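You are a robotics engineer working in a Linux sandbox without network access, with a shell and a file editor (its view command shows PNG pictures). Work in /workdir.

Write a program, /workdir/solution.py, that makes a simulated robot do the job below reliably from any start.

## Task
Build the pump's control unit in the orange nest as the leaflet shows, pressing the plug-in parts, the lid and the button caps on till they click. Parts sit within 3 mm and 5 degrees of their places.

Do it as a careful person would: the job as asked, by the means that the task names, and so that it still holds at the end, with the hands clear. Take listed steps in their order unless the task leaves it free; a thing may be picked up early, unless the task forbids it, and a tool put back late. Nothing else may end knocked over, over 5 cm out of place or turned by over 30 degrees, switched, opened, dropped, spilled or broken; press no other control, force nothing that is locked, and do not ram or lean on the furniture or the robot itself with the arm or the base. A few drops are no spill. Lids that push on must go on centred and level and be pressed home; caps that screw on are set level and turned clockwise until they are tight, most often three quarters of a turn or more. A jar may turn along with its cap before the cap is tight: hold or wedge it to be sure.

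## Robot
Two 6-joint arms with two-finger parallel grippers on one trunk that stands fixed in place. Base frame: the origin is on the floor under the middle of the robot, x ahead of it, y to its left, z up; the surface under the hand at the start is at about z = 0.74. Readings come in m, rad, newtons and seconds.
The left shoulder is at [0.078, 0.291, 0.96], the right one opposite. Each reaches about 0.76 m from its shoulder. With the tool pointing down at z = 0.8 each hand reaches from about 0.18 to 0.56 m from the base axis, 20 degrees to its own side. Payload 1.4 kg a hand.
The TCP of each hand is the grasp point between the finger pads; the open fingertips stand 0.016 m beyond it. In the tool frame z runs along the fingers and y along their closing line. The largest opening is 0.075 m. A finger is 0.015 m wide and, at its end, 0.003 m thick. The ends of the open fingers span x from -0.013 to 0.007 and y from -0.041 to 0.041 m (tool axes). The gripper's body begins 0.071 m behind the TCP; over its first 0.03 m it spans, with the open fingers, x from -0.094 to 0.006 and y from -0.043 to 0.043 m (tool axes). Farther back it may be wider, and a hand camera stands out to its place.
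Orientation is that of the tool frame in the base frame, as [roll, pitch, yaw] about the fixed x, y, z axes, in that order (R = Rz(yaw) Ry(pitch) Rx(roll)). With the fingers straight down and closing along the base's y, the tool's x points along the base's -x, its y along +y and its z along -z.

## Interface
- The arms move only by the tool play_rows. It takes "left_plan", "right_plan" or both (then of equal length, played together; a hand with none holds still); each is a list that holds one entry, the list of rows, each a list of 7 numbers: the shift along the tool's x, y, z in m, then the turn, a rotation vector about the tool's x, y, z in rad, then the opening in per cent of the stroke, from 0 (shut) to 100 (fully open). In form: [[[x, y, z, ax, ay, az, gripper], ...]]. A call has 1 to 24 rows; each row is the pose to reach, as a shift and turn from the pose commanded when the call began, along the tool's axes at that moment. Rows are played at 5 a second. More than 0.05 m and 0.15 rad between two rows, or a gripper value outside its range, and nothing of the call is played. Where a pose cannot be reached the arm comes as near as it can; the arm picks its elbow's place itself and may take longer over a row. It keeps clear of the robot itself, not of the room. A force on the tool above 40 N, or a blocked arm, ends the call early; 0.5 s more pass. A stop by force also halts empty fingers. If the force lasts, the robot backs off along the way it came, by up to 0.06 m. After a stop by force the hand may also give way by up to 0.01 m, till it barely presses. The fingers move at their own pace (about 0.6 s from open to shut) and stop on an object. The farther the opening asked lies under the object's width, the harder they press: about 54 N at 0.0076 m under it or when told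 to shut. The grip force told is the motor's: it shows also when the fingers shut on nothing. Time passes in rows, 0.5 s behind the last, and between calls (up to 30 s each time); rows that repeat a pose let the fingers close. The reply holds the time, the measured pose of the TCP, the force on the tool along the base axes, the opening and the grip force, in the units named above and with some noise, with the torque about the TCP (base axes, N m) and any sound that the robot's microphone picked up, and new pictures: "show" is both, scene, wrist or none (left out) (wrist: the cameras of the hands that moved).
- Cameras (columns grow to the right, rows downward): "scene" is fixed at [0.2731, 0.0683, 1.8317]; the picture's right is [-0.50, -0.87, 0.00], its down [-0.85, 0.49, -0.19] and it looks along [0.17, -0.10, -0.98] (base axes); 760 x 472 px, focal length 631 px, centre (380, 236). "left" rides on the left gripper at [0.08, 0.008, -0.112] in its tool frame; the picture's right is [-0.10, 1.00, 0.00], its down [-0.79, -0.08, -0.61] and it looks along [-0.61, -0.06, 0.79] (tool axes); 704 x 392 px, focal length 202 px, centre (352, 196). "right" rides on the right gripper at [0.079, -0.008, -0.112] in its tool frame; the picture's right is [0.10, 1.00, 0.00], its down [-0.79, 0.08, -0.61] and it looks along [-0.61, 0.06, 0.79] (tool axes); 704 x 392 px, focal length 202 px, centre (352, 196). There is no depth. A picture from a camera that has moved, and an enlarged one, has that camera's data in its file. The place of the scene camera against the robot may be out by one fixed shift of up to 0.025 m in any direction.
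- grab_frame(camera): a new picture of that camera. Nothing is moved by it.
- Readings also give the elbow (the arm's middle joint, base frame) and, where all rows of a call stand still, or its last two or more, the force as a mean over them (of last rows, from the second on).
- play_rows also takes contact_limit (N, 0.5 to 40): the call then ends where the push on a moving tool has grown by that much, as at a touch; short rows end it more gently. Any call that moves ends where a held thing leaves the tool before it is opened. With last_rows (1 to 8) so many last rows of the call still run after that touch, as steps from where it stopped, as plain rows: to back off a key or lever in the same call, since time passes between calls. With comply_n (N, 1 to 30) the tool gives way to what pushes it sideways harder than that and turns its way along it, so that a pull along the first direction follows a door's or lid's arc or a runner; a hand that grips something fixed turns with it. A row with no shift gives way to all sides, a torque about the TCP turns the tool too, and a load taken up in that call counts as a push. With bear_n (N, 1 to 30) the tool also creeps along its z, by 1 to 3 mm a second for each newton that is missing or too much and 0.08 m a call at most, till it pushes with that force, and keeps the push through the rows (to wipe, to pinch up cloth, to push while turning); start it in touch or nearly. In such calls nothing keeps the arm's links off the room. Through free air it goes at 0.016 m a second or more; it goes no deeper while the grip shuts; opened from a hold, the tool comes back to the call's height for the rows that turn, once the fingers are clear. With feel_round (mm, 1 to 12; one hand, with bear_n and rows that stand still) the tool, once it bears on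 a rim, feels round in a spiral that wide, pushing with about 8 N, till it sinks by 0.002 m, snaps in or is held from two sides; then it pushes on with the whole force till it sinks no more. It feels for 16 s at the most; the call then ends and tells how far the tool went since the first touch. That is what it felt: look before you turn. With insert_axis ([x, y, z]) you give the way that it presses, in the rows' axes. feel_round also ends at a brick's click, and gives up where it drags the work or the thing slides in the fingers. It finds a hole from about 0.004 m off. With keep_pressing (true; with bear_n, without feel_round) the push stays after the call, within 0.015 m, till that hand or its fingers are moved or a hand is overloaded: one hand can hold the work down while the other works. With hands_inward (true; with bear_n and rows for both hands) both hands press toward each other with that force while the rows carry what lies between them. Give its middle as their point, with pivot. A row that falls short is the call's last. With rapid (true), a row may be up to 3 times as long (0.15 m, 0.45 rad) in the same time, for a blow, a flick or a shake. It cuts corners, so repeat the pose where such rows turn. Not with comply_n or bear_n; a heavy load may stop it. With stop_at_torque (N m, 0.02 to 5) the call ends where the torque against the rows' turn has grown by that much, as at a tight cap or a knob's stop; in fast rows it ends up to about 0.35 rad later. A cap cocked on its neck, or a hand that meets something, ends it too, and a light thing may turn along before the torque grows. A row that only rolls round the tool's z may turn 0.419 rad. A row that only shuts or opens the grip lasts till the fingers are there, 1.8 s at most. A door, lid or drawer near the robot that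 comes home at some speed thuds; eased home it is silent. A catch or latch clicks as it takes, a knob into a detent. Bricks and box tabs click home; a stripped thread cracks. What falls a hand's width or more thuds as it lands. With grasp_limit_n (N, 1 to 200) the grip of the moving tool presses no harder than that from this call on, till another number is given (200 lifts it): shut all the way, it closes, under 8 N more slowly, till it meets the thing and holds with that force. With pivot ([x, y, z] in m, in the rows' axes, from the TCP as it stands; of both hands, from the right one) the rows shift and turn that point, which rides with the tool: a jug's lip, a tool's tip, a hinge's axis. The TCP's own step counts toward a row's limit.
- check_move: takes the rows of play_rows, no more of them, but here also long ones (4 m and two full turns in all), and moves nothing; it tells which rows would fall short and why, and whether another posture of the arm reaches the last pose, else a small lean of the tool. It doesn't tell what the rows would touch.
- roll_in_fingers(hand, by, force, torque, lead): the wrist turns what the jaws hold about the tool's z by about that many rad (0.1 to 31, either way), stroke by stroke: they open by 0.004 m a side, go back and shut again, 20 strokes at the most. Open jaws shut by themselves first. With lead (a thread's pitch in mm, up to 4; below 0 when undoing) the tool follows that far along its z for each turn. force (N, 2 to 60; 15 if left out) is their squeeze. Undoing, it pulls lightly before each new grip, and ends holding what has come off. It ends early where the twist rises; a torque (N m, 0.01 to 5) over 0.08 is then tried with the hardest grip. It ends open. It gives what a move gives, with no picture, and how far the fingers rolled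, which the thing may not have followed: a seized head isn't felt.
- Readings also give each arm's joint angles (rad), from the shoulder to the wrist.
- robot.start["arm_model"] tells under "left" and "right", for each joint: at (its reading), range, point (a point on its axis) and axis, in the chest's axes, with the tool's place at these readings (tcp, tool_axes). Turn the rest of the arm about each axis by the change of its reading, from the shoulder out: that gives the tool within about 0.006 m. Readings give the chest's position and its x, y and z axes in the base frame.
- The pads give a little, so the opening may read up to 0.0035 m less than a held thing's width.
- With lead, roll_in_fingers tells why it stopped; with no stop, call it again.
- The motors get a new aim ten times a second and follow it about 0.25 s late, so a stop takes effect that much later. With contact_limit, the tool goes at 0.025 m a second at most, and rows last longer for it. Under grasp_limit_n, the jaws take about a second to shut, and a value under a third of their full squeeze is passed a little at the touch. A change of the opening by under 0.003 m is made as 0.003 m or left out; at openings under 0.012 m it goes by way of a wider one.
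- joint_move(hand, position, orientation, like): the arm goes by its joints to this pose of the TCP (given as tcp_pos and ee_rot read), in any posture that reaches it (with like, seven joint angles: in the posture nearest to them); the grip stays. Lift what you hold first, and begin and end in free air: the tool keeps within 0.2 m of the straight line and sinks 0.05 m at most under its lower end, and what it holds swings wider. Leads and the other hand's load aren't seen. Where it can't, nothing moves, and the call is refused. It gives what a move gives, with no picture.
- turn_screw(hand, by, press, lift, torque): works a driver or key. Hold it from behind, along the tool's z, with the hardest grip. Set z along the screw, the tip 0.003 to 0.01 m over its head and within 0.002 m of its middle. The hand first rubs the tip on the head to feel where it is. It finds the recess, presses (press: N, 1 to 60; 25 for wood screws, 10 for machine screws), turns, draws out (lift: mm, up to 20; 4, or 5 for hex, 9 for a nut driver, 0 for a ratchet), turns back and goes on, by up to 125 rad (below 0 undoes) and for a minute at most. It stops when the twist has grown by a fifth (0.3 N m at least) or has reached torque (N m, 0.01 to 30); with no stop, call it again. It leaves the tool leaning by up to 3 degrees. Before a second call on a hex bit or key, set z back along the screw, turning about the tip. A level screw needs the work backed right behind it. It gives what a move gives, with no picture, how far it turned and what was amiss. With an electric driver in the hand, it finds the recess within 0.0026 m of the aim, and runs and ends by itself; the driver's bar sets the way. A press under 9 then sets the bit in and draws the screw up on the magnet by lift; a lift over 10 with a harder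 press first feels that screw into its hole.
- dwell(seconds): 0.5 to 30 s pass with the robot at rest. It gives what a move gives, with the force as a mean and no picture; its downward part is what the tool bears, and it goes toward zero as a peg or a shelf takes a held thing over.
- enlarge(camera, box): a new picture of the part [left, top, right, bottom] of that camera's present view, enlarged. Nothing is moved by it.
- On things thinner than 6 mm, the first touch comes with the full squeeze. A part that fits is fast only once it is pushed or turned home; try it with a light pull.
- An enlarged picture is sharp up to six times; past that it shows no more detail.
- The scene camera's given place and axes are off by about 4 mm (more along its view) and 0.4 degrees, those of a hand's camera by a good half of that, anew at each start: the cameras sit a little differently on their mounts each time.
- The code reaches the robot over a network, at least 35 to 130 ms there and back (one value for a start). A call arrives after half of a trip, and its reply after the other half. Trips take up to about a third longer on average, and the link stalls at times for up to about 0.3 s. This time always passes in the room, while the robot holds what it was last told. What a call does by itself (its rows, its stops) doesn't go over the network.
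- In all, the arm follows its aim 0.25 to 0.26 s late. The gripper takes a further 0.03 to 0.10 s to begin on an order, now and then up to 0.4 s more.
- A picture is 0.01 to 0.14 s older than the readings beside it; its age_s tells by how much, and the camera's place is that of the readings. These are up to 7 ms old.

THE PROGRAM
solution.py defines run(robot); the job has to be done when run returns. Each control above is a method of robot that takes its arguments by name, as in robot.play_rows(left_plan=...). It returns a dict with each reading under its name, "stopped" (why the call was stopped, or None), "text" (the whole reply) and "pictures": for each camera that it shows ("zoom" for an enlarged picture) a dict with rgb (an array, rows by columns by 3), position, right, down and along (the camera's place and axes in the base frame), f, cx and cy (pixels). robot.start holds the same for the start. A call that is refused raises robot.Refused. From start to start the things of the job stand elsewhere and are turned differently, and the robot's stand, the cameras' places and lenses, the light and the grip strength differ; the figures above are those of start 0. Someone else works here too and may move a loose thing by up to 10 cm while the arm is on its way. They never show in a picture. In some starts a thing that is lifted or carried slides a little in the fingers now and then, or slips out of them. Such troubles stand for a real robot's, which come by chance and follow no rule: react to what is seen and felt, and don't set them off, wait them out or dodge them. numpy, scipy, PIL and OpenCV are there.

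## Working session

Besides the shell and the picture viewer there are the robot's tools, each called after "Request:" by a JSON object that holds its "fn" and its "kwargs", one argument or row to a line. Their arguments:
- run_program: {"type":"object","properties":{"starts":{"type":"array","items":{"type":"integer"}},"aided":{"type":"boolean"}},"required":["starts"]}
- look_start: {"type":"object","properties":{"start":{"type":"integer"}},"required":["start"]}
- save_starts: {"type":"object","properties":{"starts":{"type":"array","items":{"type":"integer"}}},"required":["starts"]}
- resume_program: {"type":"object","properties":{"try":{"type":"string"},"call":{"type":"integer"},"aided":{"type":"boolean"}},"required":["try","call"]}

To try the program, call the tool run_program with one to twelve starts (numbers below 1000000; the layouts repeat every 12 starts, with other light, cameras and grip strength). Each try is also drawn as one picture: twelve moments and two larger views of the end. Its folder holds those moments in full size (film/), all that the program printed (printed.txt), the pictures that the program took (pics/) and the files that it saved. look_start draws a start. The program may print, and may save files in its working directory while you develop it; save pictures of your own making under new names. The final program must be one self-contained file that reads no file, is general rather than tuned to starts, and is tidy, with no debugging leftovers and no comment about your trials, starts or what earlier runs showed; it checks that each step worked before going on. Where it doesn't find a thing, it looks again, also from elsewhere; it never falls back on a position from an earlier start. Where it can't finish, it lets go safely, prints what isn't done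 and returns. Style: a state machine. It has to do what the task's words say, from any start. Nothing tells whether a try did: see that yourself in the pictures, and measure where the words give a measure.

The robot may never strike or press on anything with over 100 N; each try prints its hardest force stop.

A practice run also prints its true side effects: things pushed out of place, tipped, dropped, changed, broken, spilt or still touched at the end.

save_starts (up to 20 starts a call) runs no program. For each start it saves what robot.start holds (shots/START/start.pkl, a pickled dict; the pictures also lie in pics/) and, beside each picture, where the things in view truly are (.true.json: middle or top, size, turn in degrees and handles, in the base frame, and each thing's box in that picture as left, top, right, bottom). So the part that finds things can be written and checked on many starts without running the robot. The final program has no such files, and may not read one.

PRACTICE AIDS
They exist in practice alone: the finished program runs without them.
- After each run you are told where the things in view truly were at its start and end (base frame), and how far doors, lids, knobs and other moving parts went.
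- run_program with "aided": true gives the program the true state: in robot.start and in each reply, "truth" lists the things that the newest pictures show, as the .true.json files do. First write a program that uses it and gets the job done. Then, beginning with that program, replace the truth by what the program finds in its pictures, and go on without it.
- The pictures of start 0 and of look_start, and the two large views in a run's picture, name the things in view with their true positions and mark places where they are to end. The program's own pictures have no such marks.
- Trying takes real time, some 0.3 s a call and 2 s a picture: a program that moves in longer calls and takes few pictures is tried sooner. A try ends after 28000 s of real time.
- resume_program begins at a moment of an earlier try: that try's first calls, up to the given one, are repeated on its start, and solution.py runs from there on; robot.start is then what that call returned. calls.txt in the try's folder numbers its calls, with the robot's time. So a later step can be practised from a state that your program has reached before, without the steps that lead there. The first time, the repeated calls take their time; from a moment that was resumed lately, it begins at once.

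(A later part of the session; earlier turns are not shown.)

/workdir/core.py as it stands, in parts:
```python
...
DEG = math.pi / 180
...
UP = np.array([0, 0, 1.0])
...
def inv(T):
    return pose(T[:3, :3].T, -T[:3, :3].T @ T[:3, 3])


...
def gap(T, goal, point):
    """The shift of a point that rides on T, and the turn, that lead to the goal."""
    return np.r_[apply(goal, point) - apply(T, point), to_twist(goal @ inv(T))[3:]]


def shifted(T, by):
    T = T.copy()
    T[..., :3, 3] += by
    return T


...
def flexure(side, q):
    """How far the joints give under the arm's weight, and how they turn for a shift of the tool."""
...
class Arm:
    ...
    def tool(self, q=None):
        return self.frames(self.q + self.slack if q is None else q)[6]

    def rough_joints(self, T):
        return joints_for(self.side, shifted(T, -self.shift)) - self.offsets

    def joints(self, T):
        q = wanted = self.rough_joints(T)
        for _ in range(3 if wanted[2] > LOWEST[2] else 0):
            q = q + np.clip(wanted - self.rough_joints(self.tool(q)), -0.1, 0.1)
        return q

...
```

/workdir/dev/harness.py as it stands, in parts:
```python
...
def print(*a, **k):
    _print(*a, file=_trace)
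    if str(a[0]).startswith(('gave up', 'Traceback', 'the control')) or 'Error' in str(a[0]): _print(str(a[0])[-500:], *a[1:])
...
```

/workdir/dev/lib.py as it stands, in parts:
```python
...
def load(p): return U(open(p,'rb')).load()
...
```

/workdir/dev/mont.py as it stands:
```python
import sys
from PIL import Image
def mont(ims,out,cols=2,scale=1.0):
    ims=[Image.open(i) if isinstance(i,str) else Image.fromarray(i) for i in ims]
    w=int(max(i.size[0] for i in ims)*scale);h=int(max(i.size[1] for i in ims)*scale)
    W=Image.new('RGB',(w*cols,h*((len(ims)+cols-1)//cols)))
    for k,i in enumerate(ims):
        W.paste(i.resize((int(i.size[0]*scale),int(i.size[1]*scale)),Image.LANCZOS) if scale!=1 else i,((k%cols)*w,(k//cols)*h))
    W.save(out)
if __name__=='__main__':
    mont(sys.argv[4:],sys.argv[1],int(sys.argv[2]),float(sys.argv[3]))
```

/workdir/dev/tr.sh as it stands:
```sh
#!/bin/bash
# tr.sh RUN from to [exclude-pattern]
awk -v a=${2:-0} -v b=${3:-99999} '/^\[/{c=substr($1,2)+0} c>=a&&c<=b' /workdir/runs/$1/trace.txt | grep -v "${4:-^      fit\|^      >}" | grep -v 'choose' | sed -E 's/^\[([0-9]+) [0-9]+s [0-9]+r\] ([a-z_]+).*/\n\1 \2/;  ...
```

```bash
cd /workdir && cat src/6_plan.py
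```

```text
# ---------------------------------------------------------------- planning

PAD = np.array([-0.002, 0, 0.009])
WIDER_TO_PICK, WIDER_TO_RELEASE = 0.015, 0.009
REGRIP_COST, TIGHT_COST = 2.5, 30
LEEWAY = 3.5 * MM
REGRIP_SPOTS = ((0.37, 0.3), (0.34, 0), (0.37, -0.3))


def furniture(nest, points):
    """Heights over the bench to keep above: the leaflet and cartons behind the nest, the bench's edges, the stand."""
    x, y, _ = np.moveaxis(apply(inv(nest), points), -1, 0)
    leaflet = np.clip(2 * (y - 0.195), 0, 0.3) * (np.abs(x) < 0.23)
    return np.max([leaflet, 0.16 * (y > 0.26), 0.02 * ((points[..., 0] < 0.19) | (np.abs(x) > 0.67)), stand(points)], axis=0)


def bench_grid(cell):
    x, y = np.meshgrid(np.arange(0.1, 0.9, cell), np.arange(-0.75, 0.75, cell), indexing='ij')
    return np.stack([x, y, np.full(x.shape, BENCH)], -1)


class Relief:
    """The height of everything on the bench, in cells of a millimetre."""

    GRID = bench_grid(MM)

    def __init__(self, nest, bodies):
        self.exact = (BENCH + furniture(nest, self.GRID)).astype(np.float32)
        for solids, T in bodies:
            corners = apply(T, corners_of(solids))
            (i0, j0), (i1, j1) = self.cell(corners.min(0)), self.cell(corners.max(0))
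            cells = self.GRID[i0:i1 + 1, j0:j1 + 1]
            eye = T[:3, 3] + 100 * UP
            rays = unit(cells.reshape(-1, 3) - eye)
            heights = (eye[2] + rays[:, 2] * cast([(solids, T)], eye, rays)[0]).reshape(cells.shape[:2])
            self.exact[i0:i1 + 1, j0:j1 + 1] = np.maximum(self.exact[i0:i1 + 1, j0:j1 + 1], heights)
        self.grown = np.array([cv2.dilate(self.exact, cv2.getStructuringElement(cv2.MORPH_ELLIPSE, (n, n)))
                               for n in (5, 15, 2, 7)])

    def cell(self, points):
        index = np.rint((points[..., :2] - self.GRID[0, 0, :2]) / MM).astype(int)
        return np.clip(index, 0, np.array(self.exact.shape) - 1)

    def clearance(self, tools, openings, made):
        """The least spare room under the fingertips, and under the rest of the gripper.

        A grip that is made already has used up its margin for error, so it needs less."""
        far = HULL_MARGINS > 3.5 * MM
        tips, rest = np.empty((2, len(tools)))
        for first in range(0, len(tools), 2000):
            some = slice(first, first + 2000)
            T = tools[some]
            points = HULL @ T[:, :3, :3].transpose(0, 2, 1) + T[:, None, :3, 3]
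            points += HULL_SIDES[:, None] * (T[:, :3, 1] * openings[some, None] / 2)[:, None]
            index = self.cell(points)
            spare = points[..., 2] - HULL_MARGINS - self.grown[far + 2 * made[some, None], index[..., 0], index[..., 1]]
            spare += LEEWAY * made[some, None]
            tips[some], rest[some] = spare[:, ~far].min(1), spare[:, far].min(1)
        return tips, rest

    def under(self, point, eye, kind):
        """What a part lies on, if its middle is seen in line with a point."""
        reach, half = int(0.7 * kind.radius / MM), (kind.hi - kind.lo).min() / 2
        middles = eye + np.outer(np.arange(BENCH + 0.06 + half, BENCH, -2 * MM) - eye[2], (point - eye) / (point - eye)[2])
        for middle, (i, j) in zip(middles, self.cell(middles)):
            if middle[2] - half <= np.percentile(self.exact[i - reach:i + reach, j - reach:j + reach], 75):
                break
        return middle - half * UP

    def free_spots(self, radius, wishes):
        """A clear spot on the bench near each wished one."""
        free = cv2.distanceTransform((self.exact < BENCH + MM).astype(np.uint8), cv2.DIST_L2, 5)[::10, ::10] * MM
        cells, spots = self.GRID[::10, ::10], []
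        for wish in wishes:
            merit = np.minimum(free - radius, 0.09) - 0.3 * np.linalg.norm(cells[..., :2] - wish, axis=-1)
            reach = np.hypot(cells[..., 0] - shoulder(1)[0], np.abs(cells[..., 1]) - shoulder(1)[1])
            merit -= 2 * (free < radius + 0.015) + (np.abs(reach - 0.36) > 0.14)
            spots.append(cells[np.unravel_index(merit.argmax(), merit.shape)])
        return spots


@functools.cache
def grips_for(kind):
    """Ways to hold a part: tool poses in its frame, widths and costs.

    For each direction of the fingers it keeps the firmest pinches that stay clear of two
    floors at once, a floor being the bench in one of the part's rests or one of its levels."""
    pad = np.array([(x, 0, z) for z in np.arange(0, 15.7, 1.5) for x in np.arange(4.75, -7 - 0.85 * (15.7 - z), -1.5)]) * MM
    floors = [(rest @ pose(rot('z', half)))[2] for rest in kind.rests for half in (0, math.pi)]
    floors = np.array(floors + [(0, 0, 1, -level) for level in kind.levels])
    pairs = np.array(list(itertools.combinations_with_replacement(range(len(floors)), 2)))
    tools, widths, costs = [], [], []
    for axis, middle, size, *weakness in kind.holds:
        middle, size = np.array(middle) * MM, np.array(size) * MM
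        closing, a, b = np.roll(np.eye(3), -axis, axis=0)
        along_a, along_b = (np.linspace(-1, 1, 15) * (size @ e / 2 + 2 * MM) for e in (a, b))
        offsets = (along_a[:, None, None] * a + along_b[:, None] * b).reshape(-1, 3)
        for angle, flip in itertools.product(np.arange(0, 360, 5) * DEG, (1, -1)):
            z = math.cos(angle) * a + math.sin(angle) * b
            R = np.c_[np.cross(flip * closing, z), flip * closing, z]
            touch = offsets[:, None] + (pad - PAD) @ R.T
            inside = (np.abs(touch) <= size / 2).all(2)
            count = np.maximum(inside.sum(1), 1)
            off_centre = np.linalg.norm((touch * inside[..., None]).sum(1), axis=1) / count
            cost = np.where(count >= 8, 35 / count + off_centre / 0.015, np.inf)
            tcp = middle + offsets - R @ PAD
            lowest = (hull(size[axis] + WIDER_TO_PICK) @ R.T @ floors[:, :3].T - HULL_MARGINS[:, None]).min(0)
            clear = (tcp @ floors[:, :3].T + floors[:, 3] + lowest > 0.2 * MM).T
            table = np.where(clear[pairs[:, 0]] & clear[pairs[:, 1]], cost, np.inf)
            for k in set(table.argmin(1)[np.isfinite(table.min(1))]):
                points = np.array([hull(size[axis] + wider) for wider in (WIDER_TO_PICK, WIDER_TO_RELEASE)]) @ R.T + tcp[k]
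                if all((solid.distance(points) > np.minimum(HULL_MARGINS, 4 * MM)).all() for solid in kind.solids):
                    tools.append(pose(R, tcp[k]))
                    widths.append(size[axis])
                    costs.append(cost[k] + sum(weakness))
    return np.array(tools), np.array(widths), np.array(costs)


def effort(arm, tools, widths, wider, relief, made=False):
    """How awkward tool poses are for an arm: infinite where it can't reach them or would touch something.

    The fingers have to be clear both at the width that they hold and opened that much wider."""
    made = np.broadcast_to(made, len(tools))
    cost = strain(arm.rough_joints(tools), np.where(made, 0.02, 0.08))
    for opening in (np.minimum(widths + wider, WIDEST), widths):
        some = np.flatnonzero(np.isfinite(cost))
        tips, rest = relief.clearance(tools[some], opening[some], made[some])
        cost[some] += np.where(np.minimum(tips, rest) >= 0, 0.75 * ramp(rest, 0.012, 0) ** 2, np.inf)
    cost[some] += 1.5 * (room(arm.rough_joints(shifted(tools[some], 0.03 * UP))).min(1) < 0.04)
    return cost + 0.5 * (np.arccos(np.clip(-tools[:, 2, 2], -1, 1)) / (45 * DEG)) ** 2


class Step:
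    """One carry: the arm and grip, the part's pose at each end, and whether it ends at the seat."""

    def __init__(self, arm, grip, width, source, target, final):
        self.arm, self.grip, self.width = arm, grip, width
        self.source, self.target, self.final = source, target, final


def grip_costs(kind, poses, arms, relief, holding=None, inserting=False):
    """For poses of a part that rest alike: the costs by pose, arm and grip, and which of its turns gives them."""
    grips, widths, _ = grips_with(kind, holding)
    up = (poses[0] @ kind.turns[:, None] @ grips)[..., 2, :]
    low = up[..., 3] + (up[..., :3] @ HULL[::7].T).min(-1)
    turn, grip = np.nonzero((np.abs(up[..., 1]) < 0.2) & (up[..., 2] < -0.4) & (low > BENCH))
    tools = (poses[:, None] @ kind.turns[turn] @ grips[grip]).reshape(-1, 4, 4)
    setting = (np.tile(widths[grip], len(poses)), WIDER_TO_RELEASE if inserting else WIDER_TO_PICK, relief,
               np.tile(grip == len(grips_for(kind)[0]), len(poses)))
    tilt, sight = np.arccos(np.clip(-tools[:, 2, :3] @ np.array([UP, unit(PAD - CAMERA)]).T, -1, 1)).T
    extra = 7 * (tilt / (45 * DEG)) ** 2 + 1.5 * (sight / (70 * DEG)) ** 2 + 2 * kind.round * ramp(sight, 25 * DEG, 10 * DEG)
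    extra = np.where(tilt < 38 * DEG, extra, np.inf) if inserting else 0
    costs = np.full((len(poses), len(arms), len(kind.turns), len(grips)), np.inf, np.float32)
    for k, arm in enumerate(arms):
        costs[:, k, turn, grip] = (effort(arm, tools, *setting) + extra).reshape(len(poses), -1)
    return costs.min(2), costs.argmin(2)


def grips_with(kind, holding):
    """The grips for a part, and last the one that holds it now, if any."""
    if holding is None:
        return grips_for(kind)
    return [np.concatenate([known, [made]]) for known, made in zip(grips_for(kind), (holding.grip, holding.width, 0.5))]


def plan_step(kind, source, seat, arms, relief, holding=None):
    """The first carry of the cheapest series that brings a part to its seat, or None.

    holding is a Step whose grip is made already."""
    grips, widths, firmness = grips_with(kind, holding)
    start, start_turn = grip_costs(kind, source[None], arms, relief, holding)
    if holding:
        start[:], start_turn[:] = np.inf, 0
        start[0, arms.index(holding.arm), -1] = 0
    targets, (ends, turns) = seat[None], grip_costs(kind, seat[None], arms, relief, holding, True)
    onward = np.zeros(1)
    if not (start + ends + firmness).min() < (ends + firmness).min() + REGRIP_COST + 1:
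        spots = relief.free_spots(kind.radius, REGRIP_SPOTS)
        for rest in kind.rests:
            poses = np.array([kind.placed(rest, spot, yaw) for spot in spots for yaw in kind.headings(rest, 20 * DEG)])
            costs, best = grip_costs(kind, poses, arms, relief, holding)
            targets, ends, turns = np.r_[targets, poses], np.r_[ends, costs], np.r_[turns, best]
        onward = np.r_[0, np.full(len(targets) - 1, np.inf)]
        for _ in range(5):
            carried = (ends + onward[:, None, None]).min(0) + firmness
            if holding:
                carried[:, -1] = np.inf
            onward[1:] = REGRIP_COST + (ends[1:] + carried).min((1, 2))
    total = start + firmness + ends + onward[:, None, None]
    target, arm, grip = np.unravel_index(total.argmin(), total.shape)
    if np.isinf(total[target, arm, grip]):
        return None
    return Step(arms[arm], grips[grip], widths[grip], source @ kind.turns[start_turn[0, arm, grip]],
                targets[target] @ kind.turns[turns[target, arm, grip]], target == 0)


def leaning_tools(step):
    """Tool orientations with a level closing line, and the lowest point of the fingertips in each."""
    leans, yaws = np.array(list(itertools.product(range(-10, 57, step), range(0, 360, step)))).T
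    R = Rotation.from_euler('yz', np.c_[-leans, yaws], degrees=True).as_matrix() @ DOWN
    return R, np.outer(np.clip(leans, -6, 5), (MM, 0, 0)) + (0, 0, 15.7 * MM)


def poses_of(R, points):
    T = np.tile(np.eye(4), (len(R), 1, 1))
    T[:, :3, :3], T[:, :3, 3] = R, points
    return T


def plan_pinch(kind, source, arms, relief):
    """A Step without a target that just takes hold of a part, even askew, or None. The relief includes the part.

    Where there is no other way, it opens the fingers less wide and leaves them less room."""
    R, tips = leaning_tools(3)
    closing, best = R[:, :, 1] @ source[:3, :3], (np.inf, None)
    for tight, (_, middle, size, *_), arm, rise in itertools.product((False, True), kind.holds, arms, (-4, -1, 2, 4)):
        if tight and best[0] < TIGHT_COST:
            break
        middle = apply(source, np.array(middle) * MM)
        widths = np.abs(closing) @ size * MM if kind.large else np.ptp(closing @ kind.corners.T, axis=1)
        widths -= 5 * MM * tight
        tools = poses_of(R, middle + rise * MM * UP - R[:, :, 2] * (1, 1, 0) * 0.009 - UP * (R[:, 2] * tips).sum(1)[:, None])
        costs = effort(arm, tools, widths + WIDER_TO_PICK, 0, relief, tight) + 0.3 * rise + TIGHT_COST * tight
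        costs += 4 * np.abs(closing).sum(1) + np.where(widths + WIDER_TO_PICK > WIDEST, np.inf, 0)
        k = costs.argmin()
        if costs[k] < best[0]:
            best = costs[k], Step(arm, inv(source) @ tools[k], widths[k], source, None, False)
    return best[1]


def plan_push(point, arms, relief):
    """The arm, its shut fingers' lowest point and the tool's pose for pressing on a point, or None."""
    R, tips = leaning_tools(5)
    tools = poses_of(R, point - (R @ tips[..., None])[..., 0])
    costs = np.array([effort(arm, tools, np.zeros(len(R)), 0, relief) + 12 * (1 + R[:, 2, 2]) for arm in arms])
    arm, best = np.unravel_index(costs.argmin(), costs.shape)
    return (arms[arm], tips[best], tools[best]) if np.isfinite(costs.min()) else None


def rested(kind, T):
    """The pose put exactly on the bench, if it is nearly so."""
    ups = np.array([(rest @ turn)[2, :3] for rest in kind.rests for turn in kind.turns])
    up = T[:3, :3] @ ups[np.argmax(ups @ T[2, :3])]
    level = turned(T, np.cross(up, UP), apply(T, kind.middle))
    height = apply(level, kind.corners)[:, 2].min() - BENCH
    return shifted(level, -height * UP) if up[2] > math.cos(10 * DEG) and height < 6 * MM else T


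def viewpoints(arm, point, distance, level, nest):
    """Postures from which the camera sees a point ahead of the fingers: joints, lines of sight and costs."""
    angles = np.array(list(itertools.product(range(-105, 106, 15), range(-40, 41, 10), range(-60, 21, 8))))
    toward = point - shoulder(arm.side)
    R = rot('z', math.atan2(toward[1], toward[0])) @ Rotation.from_euler('zxy', angles, degrees=True).as_matrix() @ DOWN
    sight = R @ rot('y', -15 * DEG)[:, 2]
    tools = poses_of(R, point - distance * sight - R @ CAMERA)
    q = arm.rough_joints(tools)
    points = hull(WIDEST)[::5] @ R.transpose(0, 2, 1) + tools[:, None, :3, 3]
    floor = level if nest is None else np.maximum(level, BENCH + 0.04 + furniture(nest, points + (0.02, 0, 0)))
    good = np.isfinite(strain(q)) & (q[:, 2] > 38 * DEG) & (sight[:, 2] < -0.55)
    good &= (points[..., 2] > floor).all(1) & (points[..., 0] > 0.17).all(1)
    return q[good], sight[good], strain(q[good])
```

```bash
cd /workdir && grep -n "force\b\|blocked" runs/027_start63/trace.txt | cut -c1-250; python3 dev/c21.py 027 2>&1 | cut -c1-260 | head -40
```

```text
63:      > 104 stopped in row 11 (left hand): the force on the tool passed its limit at 47 N (the readings are from after the stop); the commanded pose is now the measured one
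64:move interrupted: stopped in row 11 (left hand): the force on the tool passed its limit at 47 N (the readings are from after the stop); the commanded pose is now the measured one
82:      > 179 stopped in row 20 (left hand): the force on the tool passed its limit at 75 N (the readings are from after the stop); the commanded pose is now the measured one
83:move interrupted: stopped in row 20 (left hand): the force on the tool passed its limit at 75 N (the readings are from after the stop); the commanded pose is now the measured one
94:      > 194 stopped in row 3 (left hand): the force on the tool passed its limit at 66 N (the readings are from after the stop); the commanded pose is now the measured one
95:move interrupted: stopped in row 3 (left hand): the force on the tool passed its limit at 66 N (the readings are from after the stop); the commanded pose is now the measured one
109:      > 225 stopped in row 5 (left hand): the force on the tool passed its limit at 40 N (the readings are from after the stop); the commanded pose is now the measured one
110:move interrupted: stopped in row 5 (left hand): the force on the tool passed its limit at 40 N (the readings are from after the stop); the commanded pose is now the measured one
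61 94 fuse carrier nat  0s 
62 99 case nat [-97,148,14]t4 56s lost SN p P c a
62 401 fuse carrier nat [-183,-7,9]t0 30s lost L p P c a
62 472 display nat [-285,-122,9]t77 125s lost L p P c sd p P c rp c sd p P c a
66 507 relay nat [-102,421,6]t90 24s lost L p P c
66 523 relay nat [-202,368,6]t90 92s lost L p P c sd p P c a
66 966 red cap nat [-168,66,8]t85 132s lost L p P c sd p P c sd p P c
66 1032 red cap nat [-222,60,8]t90 66s lost L p P c sd p P c a
67 158 case nat [-24,211,10]t0 34s lost p P c a
67 235 board nat [98,189,14]t0 33s lost p P c a
69 202 board nat [-125,153,25]t10 111s lost p P lost p P lost p P lost p P lost p P lost p P lost p P lost p P lost p P lost p P lost 
```

```bash
cd /workdir && W=200 dev/tr.sh 027_start69 130 300
```

```text
|132 look, 134 plan; left w=3 [507 546 770] tilt 10 q [29 67 48 59 9 46] -> SEAT [470 146 778] tilt 10 q [-23 48 83 46 -8 -70]
134 pick, 142 carry, 146 align; off [-9.2 -17.1 0.7] [-6.8 2.4 0.0] gap 43.4; off [-0.5 -1.1 0.] [-0.6 0.0 -0.1] gap 4.2
154 insert; lowered [-0.2 -0.3 2.9] [-0.5 0.0 -0.1]; pressed 5; borne [-0. -1.6 -0.6] [-0.9 0.0 -0.0]; seen [-0.5 -0.6 0.6] [0.0 -0.0 -0.]
158 release, 162 check|case: check [-0.5 -0.5 0.5] [0.1 0.0 0.0] 0.7
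164 plan; left w=60 [282 308 778] tilt 0 q [-5 18 136 27 1 -33] -> SEAT [520 206 790] tilt 0 q [-18 57 64 59 1 -76]
164 pick, 172 carry, 175 align; off [-6.4 -16.7 0.8] [-5.5 1.6 0.3] gap 48.0; off [0.0 -0.1 0.] [0.2 -0.3 0.3] gap 4.3
181 insert; lowered [-0.0 -0.5 0.3] [0.1 -0.2 0.3]; pressed 5; borne [0.4 -0.1 -0.7] [0.1 -0.4 0.3]; seen [0.2 -0.3 -0.1] [0.1 -0.5 0.1]
185 release, 189 check|heat sink: check [0.3 -0.3 -0.3] [-0.0 -0.4 0.1] 0.7
191 plan; left w=25 [608 392 772] tilt 25 q [10 63 57 36 -6 -18] -> bench up=1.0 [313 293 772] tilt 25 q [-8 12 146 9 22 52]
191 pick, 200 carry|move interrupted: stopped in row 9 (left hand): the held thing left the tool
202 recover, 204 lost, 206 plan; left w=20 [404 304 761] tilt -5 q [-10 35 115 32 6 -88] -> SEAT [512 138 778] tilt -5 q [-14 54 74 52 -4 100]
206 pick, 209 lost, 211 plan; left w=20 [403 305 769] tilt -4 q [-9 34 112 36 4 -89] -> SEAT [512 138 778] tilt -5 q [-14 54 74 52 -4 100]
211 pick, 213 lost, 215 plan; left w=20 [403 305 769] tilt -4 q [-9 34 112 36 4 -89] -> SEAT [512 138 778] tilt -5 q [-14 54 74 52 -4 100]
215 pick, 217 lost, 219 plan; left w=20 [403 305 769] tilt -4 q [-9 34 112 36 4 -89] -> SEAT [512 138 778] tilt -5 q [-14 54 74 52 -4 100]
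219 pick, 221 lost, 223 plan; left w=20 [403 305 769] tilt -4 q [-9 34 113 36 4 -89] -> SEAT [512 138 778] tilt -5 q [-14 54 74 52 -4 100]
223 pick, 225 lost, 227 plan; left w=20 [403 305 769] tilt -4 q [-9 34 113 36 4 -89] -> SEAT [512 138 778] tilt -5 q [-14 54 74 52 -4 100]
227 pick, 229 lost, 231 plan; left w=20 [403 305 769] tilt -4 q [-9 34 113 36 4 -89] -> SEAT [512 138 778] tilt -5 q [-14 54 74 52 -4 100]
231 pick, 233 lost, 235 plan; left w=20 [403 305 769] tilt -4 q [-9 34 113 36 4 -89] -> SEAT [512 138 778] tilt -5 q [-14 54 74 52 -4 100]
235 pick, 237 lost, 239 plan; left w=20 [402 305 769] tilt -4 q [-9 34 113 36 4 -89] -> SEAT [512 138 778] tilt -5 q [-14 54 74 52 -4 100]
239 pick, 241 lost, 243 plan; left w=20 [402 305 769] tilt -4 q [-9 34 113 36 4 -89] -> SEAT [512 138 778] tilt -5 q [-14 54 74 52 -4 100]
243 pick, 245 lost, 247 plan; left w=20 [402 305 769] tilt -4 q [-9 34 113 36 4 -89] -> SEAT [512 138 778] tilt -5 q [-14 54 74 52 -4 100]
247 pick, 249 lost, 251 plan; left w=20 [403 305 769] tilt -4 q [-9 34 113 36 4 -89] -> SEAT [512 138 778] tilt -5 q [-14 54 74 52 -4 100]
251 pick, 253 lost, 255 plan; left w=20 [402 305 769] tilt -4 q [-9 34 113 36 4 -89] -> SEAT [512 138 778] tilt -5 q [-14 54 74 52 -4 100]
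255 pick, 257 lost, 259 plan; left w=20 [402 305 769] tilt -4 q [-9 34 113 36 4 -89] -> SEAT [512 138 778] tilt -5 q [-14 54 74 52 -4 100]
259 pick, 261 lost, 263 plan; left w=20 [403 305 769] tilt -4 q [-9 34 113 36 4 -89] -> SEAT [512 138 778] tilt -5 q [-14 54 74 52 -4 100]
263 pick, 265 lost, 267 plan|gave up: too many plans for the board|
```

```bash
cd /workdir && W=260 dev/tr.sh 027_start63 84 240; cd dev; python3 lib.py 027_start69 209 211r 213 w211 >/dev/null 2>&1; ls ../runs/027_start69 | grep "_02[01]"
```

```text
|90 carry, 93 align; off [-6.4 -14.8 0.8] [-2.8 2.2 0.6] gap 43.7; off [-0.2 2.0 -0.0] [2.0 0.0 0.1] gap 4.3|move interrupted: stopped in row 11 (left hand): the force on the tool passed its limit at 47 N (the readings are from after the stop)
104 recover, 106 carry, 108 align; off [-45.9 -187.6 3.] [-18.0 10.5 0.0] gap 60.8; off [-280.8 -1.3 189.2] [72.1 -80.3 43.1] gap 581.8; off [-43.4 -559.3 -30.5] [-10.4 18.0 77.4] gap 344.1; off [-383.9 -840.9 -125.8] [-26.7 118.5 101.0] gap 711.9|move interru
179 recover, 181 carry, 183 align; off [-135.5 -524.4 212.8] [-133.5 49.4 2.9] gap 123.8; off [0.6 -33.7 0.] [-0.0 1.1 -1.8] gap -9.9|move interrupted: stopped in row 3 (left hand): the force on the tool passed its limit at 66 N (the readings are from after th
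194 recover, 196 carry, 198 align; off [-79.0 -301.1 5.8] [-23.9 7.6 -0.5] gap 53.2; off [-57.1 -191.5 -0.4] [-28.9 3.3 1.6] gap 3.1; off [-134.7 -540.2 99.4] [-134.7 35.2 10.3] gap 95.5|move interrupted: stopped in row 5 (left hand): the force on the tool pas
225 recover, 227 carry, 230 align, 231 carry, 233 align; off [-25.9 -104.6 1.3] [-13.0 0.9 0.2] gap 40.3; off [0.8 2.5 0.0] [1.1 -0.4 0.0] gap -9.1; off [-0.3 -0.6 0.0] [1.1 -0.2 0.2] gap -1.3|
fit_0206_lost.pkl
fit_0209_pick.pkl
fit_0211_lost.pkl
fit_0213_pick.pkl
fit_0215_lost.pkl
fit_0217_pick.pkl
fit_0219_lost.pkl
state_0200.pkl
state_0202.pkl
state_0204.pkl
state_0206.pkl
state_0209.pkl
state_0211.pkl
state_0213.pkl
state_0215.pkl
state_0217.pkl
state_0219.pkl
wide_0206.pkl
wide_0211.pkl
wide_0215.pkl
wide_0219.pkl
```

```bash
cd /workdir && sed -n 52,135p runs/027_start63/trace.txt | cut -c1-190 | grep -v "move interr"; W=200 dev/tr.sh 027_start63 233 262
```

```text
[80 175s 264r] choose second white cap
[80 175s 302r] plan case
      left w=3 [328 275 771] tilt -10 q [  9  26 127  29  -9  54] -> SEAT [570  91 779] tilt -10 q [-15  67  48  58 -11 107]
[80 175s 306r] pick case
      fit 84 find_again/black=0.76
[90 206s 329r] carry case
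      fit 93 see_held/black=0.49
[93 211s 338r] align case
   off [ -6.44 -14.87   0.82] [-2.86  2.27  0.62] gap 43.7
      fit 94 see_station/metal=0.84 see_held/black=0.80
   off [-0.22  2.03 -0.01] [2.06 0.03 0.15] gap 4.3
      > 104 stopped in row 11 (left hand): the force on the tool passed its limit at 47 N (the readings are from after the stop); the commanded pose is now the measured one
      fit 103 see_station/metal=0.83 see_held/black=0.73
[104 231s 362r] recover case
[106 234s 366r] carry case
      fit 108 see_held/black=0.28
[108 237s 371r] align case
   off [ -45.94 -187.6     3.  ] [-18.01  10.55   0.04] gap 60.8
      fit 109 see_station/metal=0.76 see_held/black=0.34
      fit 129 see_station/metal=0.00
   off [-280.8    -1.31  189.21] [ 72.19 -80.3   43.15] gap 581.8
      fit 130 see_station/metal=0.00
      fit 129 see_held/black=0.36
      fit 149 see_station/metal=0.00
   off [ -43.42 -559.39  -30.51] [-10.42  18.05  77.48] gap 344.1
      fit 150 see_station/metal=0.00
      fit 149 see_held/black=0.31
      fit 170 see_station/metal=0.00
   off [-383.94 -840.94 -125.89] [-26.73 118.56 101.09] gap 711.9
      > 179 stopped in row 20 (left hand): the force on the tool passed its limit at 75 N (the readings are from after the stop); the commanded pose is now the measured one
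      fit 171 see_station/metal=0.00
      fit 170 see_held/black=0.36
[179 396s 580r] recover case
[181 400s 583r] carry case
      > 182 the left upper arm leant on something, up to 9 N
      fit 183 see_held/black=0.22
[183 403s 588r] align case
   off [-135.53 -524.44  212.81] [-133.59   49.49    2.9 ] gap 123.8
      fit 184 see_station/metal=0.74 see_held/black=0.27
   off [  0.68 -33.7    0.  ] [-0.03  1.12 -1.88] gap -9.9
      > 194 stopped in row 3 (left hand): the force on the tool passed its limit at 66 N (the readings are from after the stop); the commanded pose is now the measured one
      fit 192 see_station/metal=0.62 see_held/black=0.28
[194 427s 615r] recover case
[196 431s 619r] carry case
      fit 198 see_held/black=0.23
[198 433s 623r] align case
   off [ -79.02 -301.16    5.85] [-23.94   7.64  -0.51] gap 53.2
      fit 199 see_station/metal=0.73 see_held/black=0.30
   off [ -57.16 -191.5    -0.43] [-28.99   3.39   1.61] gap 3.1
      > 218 the left forearm leant on something, up to 23 N
      > 219 the left forearm leant on something, up to 23 N
      fit 209 see_station/metal=0.74 see_held/black=0.34
      fit 221 see_station/metal=0.00
   off [-134.76 -540.27   99.46] [-134.71   35.2    10.38] gap 95.5
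      > 225 stopped in row 5 (left hand): the force on the tool passed its limit at 40 N (the readings are from after the stop); the commanded pose is now the measured one
      fit 222 see_station/metal=0.00
      fit 221 see_held/black=0.31
[225 506s 716r] recover case
[227 510s 720r] carry case
      fit 230 see_held/black=0.37
[230 514s 730r] align case
      fit 231 see_station/metal=0.52 see_held/black=0.40
[231 514s 734r] carry case
      fit 233 see_held/black=0.76
[233 520s 742r] align case
   off [ -25.93 -104.68    1.39] [-13.03   0.9    0.26] gap 40.3
      fit 234 see_station/metal=0.79 see_held/black=0.74
   off [0.87 2.5  0.04] [ 1.16 -0.42  0.07] gap -9.1
      fit 241 see_station/metal=0.64 see_held/black=0.68
   off [-0.38 -0.68  0.01] [ 1.16 -0.27  0.27] gap -1.3
      fit 244 see_station/metal=0.74 see_held/black=0.69
[244 535s 763r] insert case
   lowered [-1.26 -0.06  0.28] [ 1.31 -0.38  0.38] False
   pressed 5 False
   borne [-0.32  0.94 -3.95] [ 2.1  -0.16  0.32] False
   seen [-0.22  0.75 -0.79] [1.96 0.28 0.39]
      fit 248 see_station/metal=0.71 see_held/black=0.48
[248 540s 772r] release case
[252 548s 780r] check case
case: check [-0.45 -0.44  0.46] [-0.45  0.17 -0.01] 0.66 False
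|233 align; off [-25.9 -104.6 1.3] [-13.0 0.9 0.2] gap 40.3; off [0.8 2.5 0.0] [1.1 -0.4 0.0] gap -9.1; off [-0.3 -0.6 0.0] [1.1 -0.2 0.2] gap -1.3
244 insert; lowered [-1.2 -0.0 0.2] [1.3 -0.3 0.3]; pressed 5; borne [-0.3 0.9 -3.9] [2.1 -0.1 0.3]; seen [-0.2 0.7 -0.7] [1.9 0.2 0.3]
248 release, 252 check|case: check [-0.4 -0.4 0.4] [-0.4 0.1 -0.0] 0.6
254 plan; left w=60 [474 484 778] tilt 0 q [21 55 70 51 -1 -45] -> SEAT [519 154 790] tilt 0 q [-23 56 64 56 -1 -65]
254 pick|, 
```

```bash
cd /workdir/dev && cat lib.py | head -50; cat > /tmp/a.py <<'E'
from lib import *
log,truth=load('/workdir/runs/027_start63/log.pkl')
for c,n,kw,r in log:
    if 93<=c<=110:
        p=kw.get('left_plan')
        print(c,n,len(p[0]) if p else '', np.round(np.array(p[0][-1][:3])*1000,1) if p else '', np.round(np.degrees(p[0][-1][3:6]),1) if p else '', np.round(np.array(r.get('left_tcp_pos',[0]))*1000,1), np.round(np.degrees(r.get('left_joint angles',[0])),1), r.get('left_contact_force'), r.get('left_gripper_width'))
for c,t in truth['black case']:
    if 80<c<235: print(c,np.round(t['centre'],4),t.get('tilt'),t.get('turn'))
E
cp /tmp/a.py a.py; python3 a.py
```

```text
import sys,pickle,glob,os
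sys.path.insert(0,'/workdir');sys.path.insert(0,'/workdir/dev')
import core
from core import *
from mont import mont
np.set_printoptions(precision=2,suppress=True,linewidth=200)
class U(pickle.Unpickler):
    def persistent_load(self,k): return getattr(core,k)
    def find_class(self,m,n):
        o=getattr(core,n,None)
        return o if isinstance(o,type) and o.__module__=='core' else super().find_class(m,n)
def load(p): return U(open(p,'rb')).load()
def fl(p): return Picture(p.rgb.astype(np.float32),p.T,p.f,*p.centre)
def rundir(r): return glob.glob(f'/workdir/runs/{r}*')[0] if '_' not in r else '/workdir/runs/'+r
def fitfile(r,c): return glob.glob(f'{rundir(r)}/fit_{int(c):04d}_*.pkl')[0]
def draw(im,pic,group,T,others,col=(0,255,0),n=110):
    e=Edges(group,T,pic,others,measure(group)[1]/n)
    for u in e.uv: cv2.circle(im,(int(u[0]*8-4),int(u[1]*8-4)),6,col,-1,cv2.LINE_AA,3)
    return im
def u8(pic): return np.ascontiguousarray(np.clip(pic.rgb,0,255).astype('uint8'))
def overlay(path,raw=False):
    pic,fs=load(path);im=u8(pic);best={}
    for f in fs:
        k=(f[7],f[0][-1][0][0].colour)
        if k not in best or f[6][1]>=best[k][6][1]: best[k]=f
    txt=os.path.basename(path)[4:-4]
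    for (k,f),c in zip(best.items(),[(0,255,0),(255,0,255),(0,255,255),(255,255,0)]*3):
        if not raw: draw(im,pic,f[0],f[6][0],f[2],c)
        txt+=f' {k[0]}={f[6][1]:.2f}'
    cv2.putText(im,txt,(4,14),0,0.45,(255,255,255),1,cv2.LINE_AA)
    return im
if __name__=='__main__':
    # lib.py RUN CALL[r] ...
    ims=[]
    r=sys.argv[1]
    for a in sys.argv[2:]:
        if '_' in a: r=a;continue
        if a[0]=='w': ims.append(u8(load(f'{rundir(r)}/wide_{int(a[1:]):04d}.pkl')[0]))
        else: ims.append(overlay(fitfile(r,a.rstrip('r')),a.endswith('r')))
    mont(ims,'/workdir/v/o.png',2 if len(ims)<=6 else 3,1.0 if len(ims)<=6 else 0.8)
93 enlarge    [0] [0.] None None
94 enlarge    [0] [0.] None None
95 play_rows 5 [-7.1 -2.8 23. ] [-2.   0.5  0.3] [579.6  86.8 826.3] [ 14.6  71.6   0.   30.1  72.9  78.1 107. ] [-2.9, -0.2, -1.1] 0.0022
96 play_rows 7 [-1.2  0.7  2.3] [-0.1 -0.3 -0.2] [577.5  87.8 818.8] [ 14.5  73.1   0.   28.7  74.   77.9 106.6] [-1.3, 0.1, -0.6] 0.0022
97 play_rows 7 [  6.   -6.9 -16.3] [2.2 0.7 0.4] [581.4  87.4 825. ] [ 14.4  72.8   0.   28.2  73.7  77.8 106.6] [2.7, -0.3, -0.9] 0.0022
98 play_rows 6 [-7.8  5.3 29. ] [-1.3 -0.3 -0.2] [579.2  86.7 804.6] [ 14.5  71.9   0.   34.6  68.3  77.9 106.7] [-2.5, -0.5, -1.4] 0.0022
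99 play_rows 7 [ 1.7 -2.5 -4.6] [0.9 0.2 0.2] [580.7  88.  801.8] [ 14.3  71.8   0.   35.5  67.2  77.7 106.6] [0.6, 0.5, -1.2] 0.0022
100 play_rows 7 [ 1.9 -0.6 -5.1] [0.5 0.2 0.1] [584.3  84.8 818.1] [ 14.5  70.6   0.   34.3  68.   77.7 106.6] [0.4, 0.4, -0.7] 0.0022
101 play_rows 7 [-4.3  3.8 14. ] [-1.5 -0.6 -0.3] [577.2  86.5 794.8] [ 14.6  72.9   0.   34.8  67.8  77.7 106.7] [-1.3, -0.8, -1.2] 0.0022
102 play_rows 7 [  4.   -3.2 -14. ] [1.3 0.3 0.3] [579.2  86.4 805.7] [ 14.6  71.5   0.   35.   68.1  78.1 106.7] [-2.0, 0.8, -1.6] 0.0022
103 enlarge    [0] [0.] None None
104 play_rows 18 [-127.4  246.1  244.6] [-48.3 -14.  -10.8] [584.5  87.7 775.4] [ 10.3  81.5   0.   27.6  67.9  62.3 104.8] [0.1, 2.8, 2.9] 0.0024
105 play_rows 4 [0. 0. 0.] [0. 0. 0.] [584.8  87.1 784.8] [ 10.8  80.5   0.   26.4  69.6  64.3 104.8] [1.4, 1.0, 3.5] 0.0024
106 play_rows 9 [ 35.3  23.8 -76.2] [ 0.1 -2.1  0.3] [567.6  84.1 865.5] [ 12.7  67.7   0.   32.   76.5  69.  106.7] [-2.8, 0.4, -1.1] 0.0023
107 play_rows 8 [-48.  144.5   2.9] [ -5.  -15.6  -0.6] [420.4 119.4 847.7] [ 17.5  35.5   0.   90.1  60.4  82.  110.2] [1.7, -0.5, -0.9] 0.0023
108 enlarge    [0] [0.] None None
109 enlarge    [0] [0.] None None
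110 play_rows 24 [-73.4 281.3  10.1] [-7.   0.1  0.8] [253.1 154.2 865.1] [ 22.8 -14.1   0.  147.1  37.   83.1 114.9] [14.1, -0.6, 3.2] 0.0025
81 [0.29 0.31 0.75] 0 None
82 [0.29 0.31 0.75] 0 None
83 [0.29 0.31 0.75] 0 None
84 [0.29 0.31 0.75] 0 None
85 [0.29 0.31 0.75] 0 None
86 [0.29 0.31 0.75] 0 None
87 [0.29 0.31 0.75] 0 None
88 [0.29 0.31 0.75] 0 None
89 [0.29 0.31 0.75] 0 None
90 [0.29 0.31 0.77] 2 None
91 [0.29 0.31 0.81] 3 None
92 [0.51 0.11 0.8 ] 1 None
93 [0.51 0.11 0.8 ] 1 None
94 [0.52 0.1  0.81] 3 None
95 [0.51 0.1  0.78] 1 None
96 [0.52 0.1  0.79] 1 None
97 [0.52 0.1  0.79] 3 None
98 [0.52 0.1  0.77] 3 None
99 [0.52 0.1  0.77] 3 None
100 [0.53 0.1  0.78] 5 None
101 [0.52 0.1  0.76] 2 None
102 [0.52 0.1  0.77] 3 None
103 [0.52 0.1  0.77] 3 None
104 [0.52 0.1  0.76] 6 None
105 [0.52 0.1  0.77] 5 None
106 [0.51 0.1  0.84] 8 None
107 [0.4  0.13 0.86] 22 None
108 [0.4  0.13 0.85] 22 None
109 [0.37 0.14 0.84] 25 None
110 [0.21 0.17 0.84] 19 None
111 [0.46 0.1  0.79] 23 None
112 [0.47 0.1  0.79] 21 None
113 [0.46 0.08 1.29] 91 None
114 [0.02 0.17 1.32] 176 None
115 [-0.01  0.14  1.36] 175 None
116 [-0.14  0.13  1.26] 131 None
117 [-0.12 -0.04  1.2 ] 113 None
118 [-0.12 -0.04  1.2 ] 113 None
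119 [-0.12 -0.04  1.2 ] 113 None
120 [-0.12 -0.04  1.2 ] 113 None
121 [-0.12 -0.04  1.2 ] 112 None
122 [-0.13 -0.09  1.32] 111 None
123 [-0.13 -0.08  1.32] 110 None
124 [-0.12  0.15  1.45] 120 None
125 [-0.12  0.15  1.45] 120 None
126 [-0.12  0.15  1.45] 120 None
127 [0.01 0.07 1.35] 125 None
128 [0.01 0.07 1.35] 125 None
129 [0.01 0.07 1.35] 125 None
130 [0.01 0.07 1.35] 125 None
131 [0.01 0.07 1.35] 125 None
132 [0.01 0.07 1.35] 125 None
133 [0.01 0.07 1.35] 125 None
134 [0.01 0.07 1.35] 124 None
135 [-0.04  0.1   1.23] 132 None
136 [-0.04  0.1   1.23] 132 None
137 [-0.04  0.1   1.23] 131 None
138 [-0.04  0.1   1.23] 133 None
139 [-0.04  0.1   1.23] 134 None
140 [-0.04  0.1   1.23] 134 None
141 [-0.04  0.1   1.23] 134 None
142 [-0.04  0.1   1.23] 134 None
143 [-0.01  0.03  1.27] 90 None
144 [-0.01  0.03  1.29] 89 None
145 [-0.03  0.09  1.16] 109 None
146 [-0.03  0.09  1.16] 109 None
147 [-0.01  0.07  1.14] 102 None
148 [-0.07  0.1   1.1 ] 83 None
149 [-0.07  0.1   1.1 ] 83 None
150 [-0.07  0.1   1.1 ] 83 None
151 [-0.02  0.03  1.11] 88 None
152 [-0.02  0.03  1.11] 88 None
153 [-0.07  0.03  1.26] 90 None
154 [-0.21 -0.01  1.4 ] 107 None
155 [-0.21  0.14  1.01] 102 None
156 [-0.2   0.17  1.01] 102 None
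157 [-0.13  0.07  1.08] 68 None
158 [-0.13  0.07  1.08] 67 None
159 [-0.14  0.05  1.16] 83 None
160 [-0.05  0.09  1.32] 124 None
161 [-0.04  0.1   1.33] 128 None
162 [-0.04  0.1   1.33] 129 None
163 [-0.04  0.1   1.33] 128 None
164 [-0.16  0.05  1.28] 126 None
165 [-0.16  0.05  1.28] 126 None
166 [0.09 0.11 1.23] 118 None
167 [0.19 0.12 1.47] 115 None
168 [0.18 0.12 1.46] 113 None
169 [0.18 0.12 1.46] 114 None
170 [0.18 0.12 1.46] 114 None
171 [0.18 0.12 1.46] 114 None
172 [0.31 0.13 1.27] 93 None
173 [0.43 0.14 1.12] 95 None
174 [0.4  0.15 0.96] 70 None
175 [0.3  0.15 0.92] 36 None
176 [0.31 0.15 0.77] 20 None
177 [0.31 0.14 0.77] 20 None
178 [0.35 0.17 0.78] 15 None
179 [0.4  0.12 0.78] 31 None
180 [0.4  0.12 0.78] 30 None
181 [0.4  0.12 0.84] 24 None
182 [0.12 0.19 0.91] 12 None
183 [0.12 0.19 0.91] 12 None
184 [0.12 0.19 0.91] 12 None
185 [0.48 0.11 0.77] 8 None
186 [0.48 0.11 0.77] 8 None
187 [0.48 0.11 0.77] 7 None
188 [0.47 0.11 0.77] 8 None
189 [0.49 0.11 0.77] 8 None
190 [0.49 0.11 0.77] 7 None
191 [0.48 0.11 0.77] 7 None
192 [0.48 0.11 0.77] 7 None
193 [0.37 0.12 0.78] 31 None
194 [0.39 0.11 0.78] 31 None
195 [0.39 0.11 0.78] 31 None
196 [0.4  0.11 0.84] 24 None
197 [0.27 0.17 0.83] 13 None
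198 [0.27 0.17 0.83] 13 None
199 [0.27 0.17 0.83] 13 None
200 [0.21 0.18 0.81] 1 None
201 [0.2  0.18 0.77] 20 None
202 [0.2  0.2  0.95] 59 None
203 [0.15 0.23 0.96] 44 None
204 [0.34 0.19 1.01] 4 None
205 [0.39 0.17 0.78] 26 None
206 [0.36 0.15 0.78] 43 None
207 [0.41 0.14 0.78] 22 None
208 [0.34 0.16 0.78] 32 None
209 [0.34 0.16 0.78] 32 None
210 [0.21 0.2  0.78] 37 None
211 [0.33 0.16 0.77] 27 None
212 [0.42 0.17 1.25] 89 None
213 [0.25 0.21 1.36] 130 None
214 [0.39 0.19 1.29] 83 None
215 [0.49 0.21 1.09] 41 None
216 [0.43 0.2  0.86] 1 None
217 [0.23 0.16 0.79] 53 None
218 [0.2  0.16 0.79] 66 None
219 [0.3  0.17 0.89] 40 None
220 [0.17 0.2  0.86] 70 None
221 [0.17 0.2  0.86] 70 None
222 [0.17 0.2  0.86] 70 None
223 [0.17 0.2  0.86] 70 None
224 [0.34 0.17 0.79] 63 None
225 [0.4  0.16 0.78] 34 None
226 [0.4  0.16 0.78] 34 None
227 [0.39 0.16 0.83] 28 None
228 [0.4  0.16 0.84] 28 None
229 [0.5  0.11 1.15] 41 None
230 [0.5  0.11 1.15] 41 None
231 [0.5  0.11 1.15] 41 None
232 [0.43 0.12 0.81] 7 None
233 [0.43 0.12 0.81] 7 None
234 [0.43 0.12 0.81] 7 None
```

```bash
cd /workdir/dev && cat > a.py <<'E'
from lib import *
job=load('/workdir/runs/027_start63/state_0104.pkl')[0]
a=job.arm;s=job.step
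print('shift',a.shift*1000,np.degrees(a.offsets))
for nm,st in (('93',load('/workdir/runs/027_start63/state_0093.pkl')[0]),('90',load('/workdir/runs/027_start63/state_0090.pkl')[0]),('104',job)):
    T=st.step.target@inv(st.in_hand)
    print(nm,T[:3,3]*1000,np.degrees(math.acos(-T[2,2])))
    for dz in (0,0.01,0.02,0.03):
        G=shifted(T,dz*UP);q=a.joints(G)
        print('  ',dz,np.degrees(a.rough_joints(G)),np.degrees(q),gap(a.tool(q),G,np.zeros(3))[:3]*1000)
q=a.q.copy()
for e in range(60,22,-4):
    q[2]=e*DEG
    print(e,np.degrees(flexure(1,q)[1]@a.shift))
# all starts: shifts
for r in sorted(glob.glob('/workdir/runs/02[567]_*')):
    f=sorted(glob.glob(r+'/state_*.pkl'))[3]
    try: j=load(f)[0]
    except Exception as e: print(r,e);continue
    print(r[-11:],*[np.round(x.shift*1000) for x in j.arms],end=' | ')
E
python3 a.py
```

```text
shift [18.23 -4.55 -8.99] [-0.19 -2.33  0.83  3.98  1.35 -1.99]
93 [569.7   90.13 780.87] 9.72450703090477
   0 [-15.    68.13  48.08  59.27 -10.86 107.04] [-15.    68.14  45.33  60.49 -10.99 107.04] [ 0.03 -0.01  0.01]
   0.01 [-15.    67.46  47.09  60.93 -10.86 107.04] [-15.    67.58  44.1   62.27 -10.99 107.04] [ 0.05 -0.01  0.01]
   0.02 [-15.    66.88  45.92  62.67 -10.86 107.04] [-15.    67.18  42.57  64.2  -10.99 107.04] [ 0.07 -0.02  0.02]
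   0.03 [-15.    66.41  44.55  64.51 -10.86 107.04] [-15.    66.99  40.64  66.32 -10.99 107.04] [ 0.14 -0.04  0.03]
90 [569.54  90.49 779.16] 10.279777568298947
   0 [-14.85  67.13  50.63  57.06 -11.27 107.34] [-14.85  66.83  48.5   57.95 -11.4  107.33] [ 0.01 -0.    0.  ]
   0.01 [-14.85  66.4   49.73  58.68 -11.27 107.34] [-14.85  66.17  47.48  59.64 -11.4  107.33] [ 0.01 -0.    0.  ]
   0.02 [-14.85  65.76  48.67  60.37 -11.27 107.34] [-14.85  65.62  46.23  61.43 -11.4  107.33] [ 0.02 -0.01  0.  ]
   0.03 [-14.85  65.22  47.44  62.16 -11.27 107.34] [-14.85  65.21  44.72  63.35 -11.4  107.33] [ 0.03 -0.01  0.01]
104 [569.89  89.44 780.39] 11.02492176726698
   0 [-14.64  74.21  36.35  68.24 -12.3  106.58] [-14.63  85.4   19.16  80.96 -12.43 106.57] [151.58 -40.05  39.5 ]
   0.01 [-14.64  73.78  34.93  70.09 -12.3  106.58] [-14.63  86.26  17.74  84.18 -12.43 106.57] [261.82 -69.16  53.43]
   0.02 [-14.64  73.53  33.17  72.11 -12.3  106.58] [-14.62  88.07  15.98  88.42 -12.43 106.57] [ 637.02 -168.24   78.88]
   0.03 [-14.64  73.49  30.98  74.34 -12.3  106.58] [-14.62  89.82  13.79  91.53 -12.43 106.56] [ 98.17 -25.53  73.14]
60 [ -0.16   6.08 -11.47   5.32  -0.08   0.15]
56 [ -0.15   6.62 -12.4    5.72  -0.06   0.15]
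52 [ -0.15   7.24 -13.52   6.21  -0.05   0.15]
48 [ -0.14   7.98 -14.9    6.84  -0.04   0.15]
44 [ -0.14   8.9  -16.62   7.65  -0.03   0.15]
40 [ -0.14  10.06 -18.85   8.72  -0.02   0.15]
36 [ -0.13  11.61 -21.88  10.2   -0.01   0.15]
32 [ -0.13  13.79 -26.21  12.34  -0.     0.15]
28 [ -0.13  17.15 -32.93  15.72   0.01   0.15]
24 [ -0.13  23.04 -44.85  21.74   0.01   0.14]
025_start36 [ 5. -2. -6.] [12.  2. -7.] | 025_start37 [ 8.  2. -5.] [ 7.  5. -7.] | 025_start38 [-6. -3. -4.] [-1.  6. -5.] | 025_start39 [18. -6. -8.] [18.  0. -8.] | 025_start40 [10.  3. -5.] [12.  1. -8.] | 025_start41 [-6.  1. -4.] [-1. -1. -9.] | 025_start42 [-7.  2. -6.] [ 8.  5. -7.] | 025_start43 [ 2.  1. -3.] [-5.  7. -6.] | 025_start44 [ 4. -2. -4.] [13.  3. -8.] | 025_start45 [ 0.  2. -3.] [ 5.  4. -6.] | 025_start46 [-6. -6.  1.] [-0.  4. -8.] | 025_start47 [-1. -2. -1.] [-6. -1. -7.] | 026_start48 [ 5. -2. -7.] [12.  3. -8.] | 026_start49 [ 9.  1. -5.] [ 8.  5. -6.] | 026_start50 [-7. -4. -3.] [ 0.  6. -4.] | 026_start51 [19. -6. -9.] [19.  1. -9.] | 026_start52 [10.  3. -5.] [12.  2. -9.] | 026_start53 [-6. -1. -3.] [-1. -2. -8.] | 026_start54 [-7.  2. -6.] [ 8.  7. -6.] | 026_start55 [ 2.  1. -4.] [-5.  6. -6.] | 026_start56 [ 3. -1. -4.] [13.  3. -9.] | 026_start57 [-0.  2. -3.] [ 4.  4. -7.] | 026_start58 [-5. -7. -0.] [-1.  4. -7.] | 026_start59 [-1. -2. -1.] [-6.  0. -9.] | 027_start60 [ 5. -2. -6.] [12.  3. -8.] | 027_start61 [ 8.  1. -5.] [ 8.  5. -6.] | 027_start62 [-7. -4. -3.] [ 1.  6. -4.] | 027_start63 [18. -5. -9.] [19. -0. -9.] | 027_start64 [ 9.  3. -7.] [13.  1. -9.] | 027_start65 [-6. -0. -4.] [ 0. -1. -8.] | 027_start66 [-7.  2. -6.] [ 8.  6. -7.] | 027_start67 [ 2.  2. -3.] [-6.  6. -8.] | 027_start68 [ 4. -1. -3.] [13.  3. -9.] | 027_start69 [ 0.  2. -4.] [ 4.  4. -7.]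 | 027_start70 [-5. -6.  1.] [-0.  4. -8.] | 027_start71 [-1. -3. -2.] [-5. -0. -7.] | 
```

```bash
cd /workdir/dev && python3 lib.py 027_start69 209 211 213 213r; grep -A1 "fit 21[135]" ../runs/027_start69/trace.txt | head
```

```text
      fit 211 recognise/green=0.52
[211 433s 598r] choose board
--
      fit 213 find_again/green=0.25
[213 437s 602r] lost board
      fit 215 recognise/green=0.52
[215 440s 608r] choose board
```

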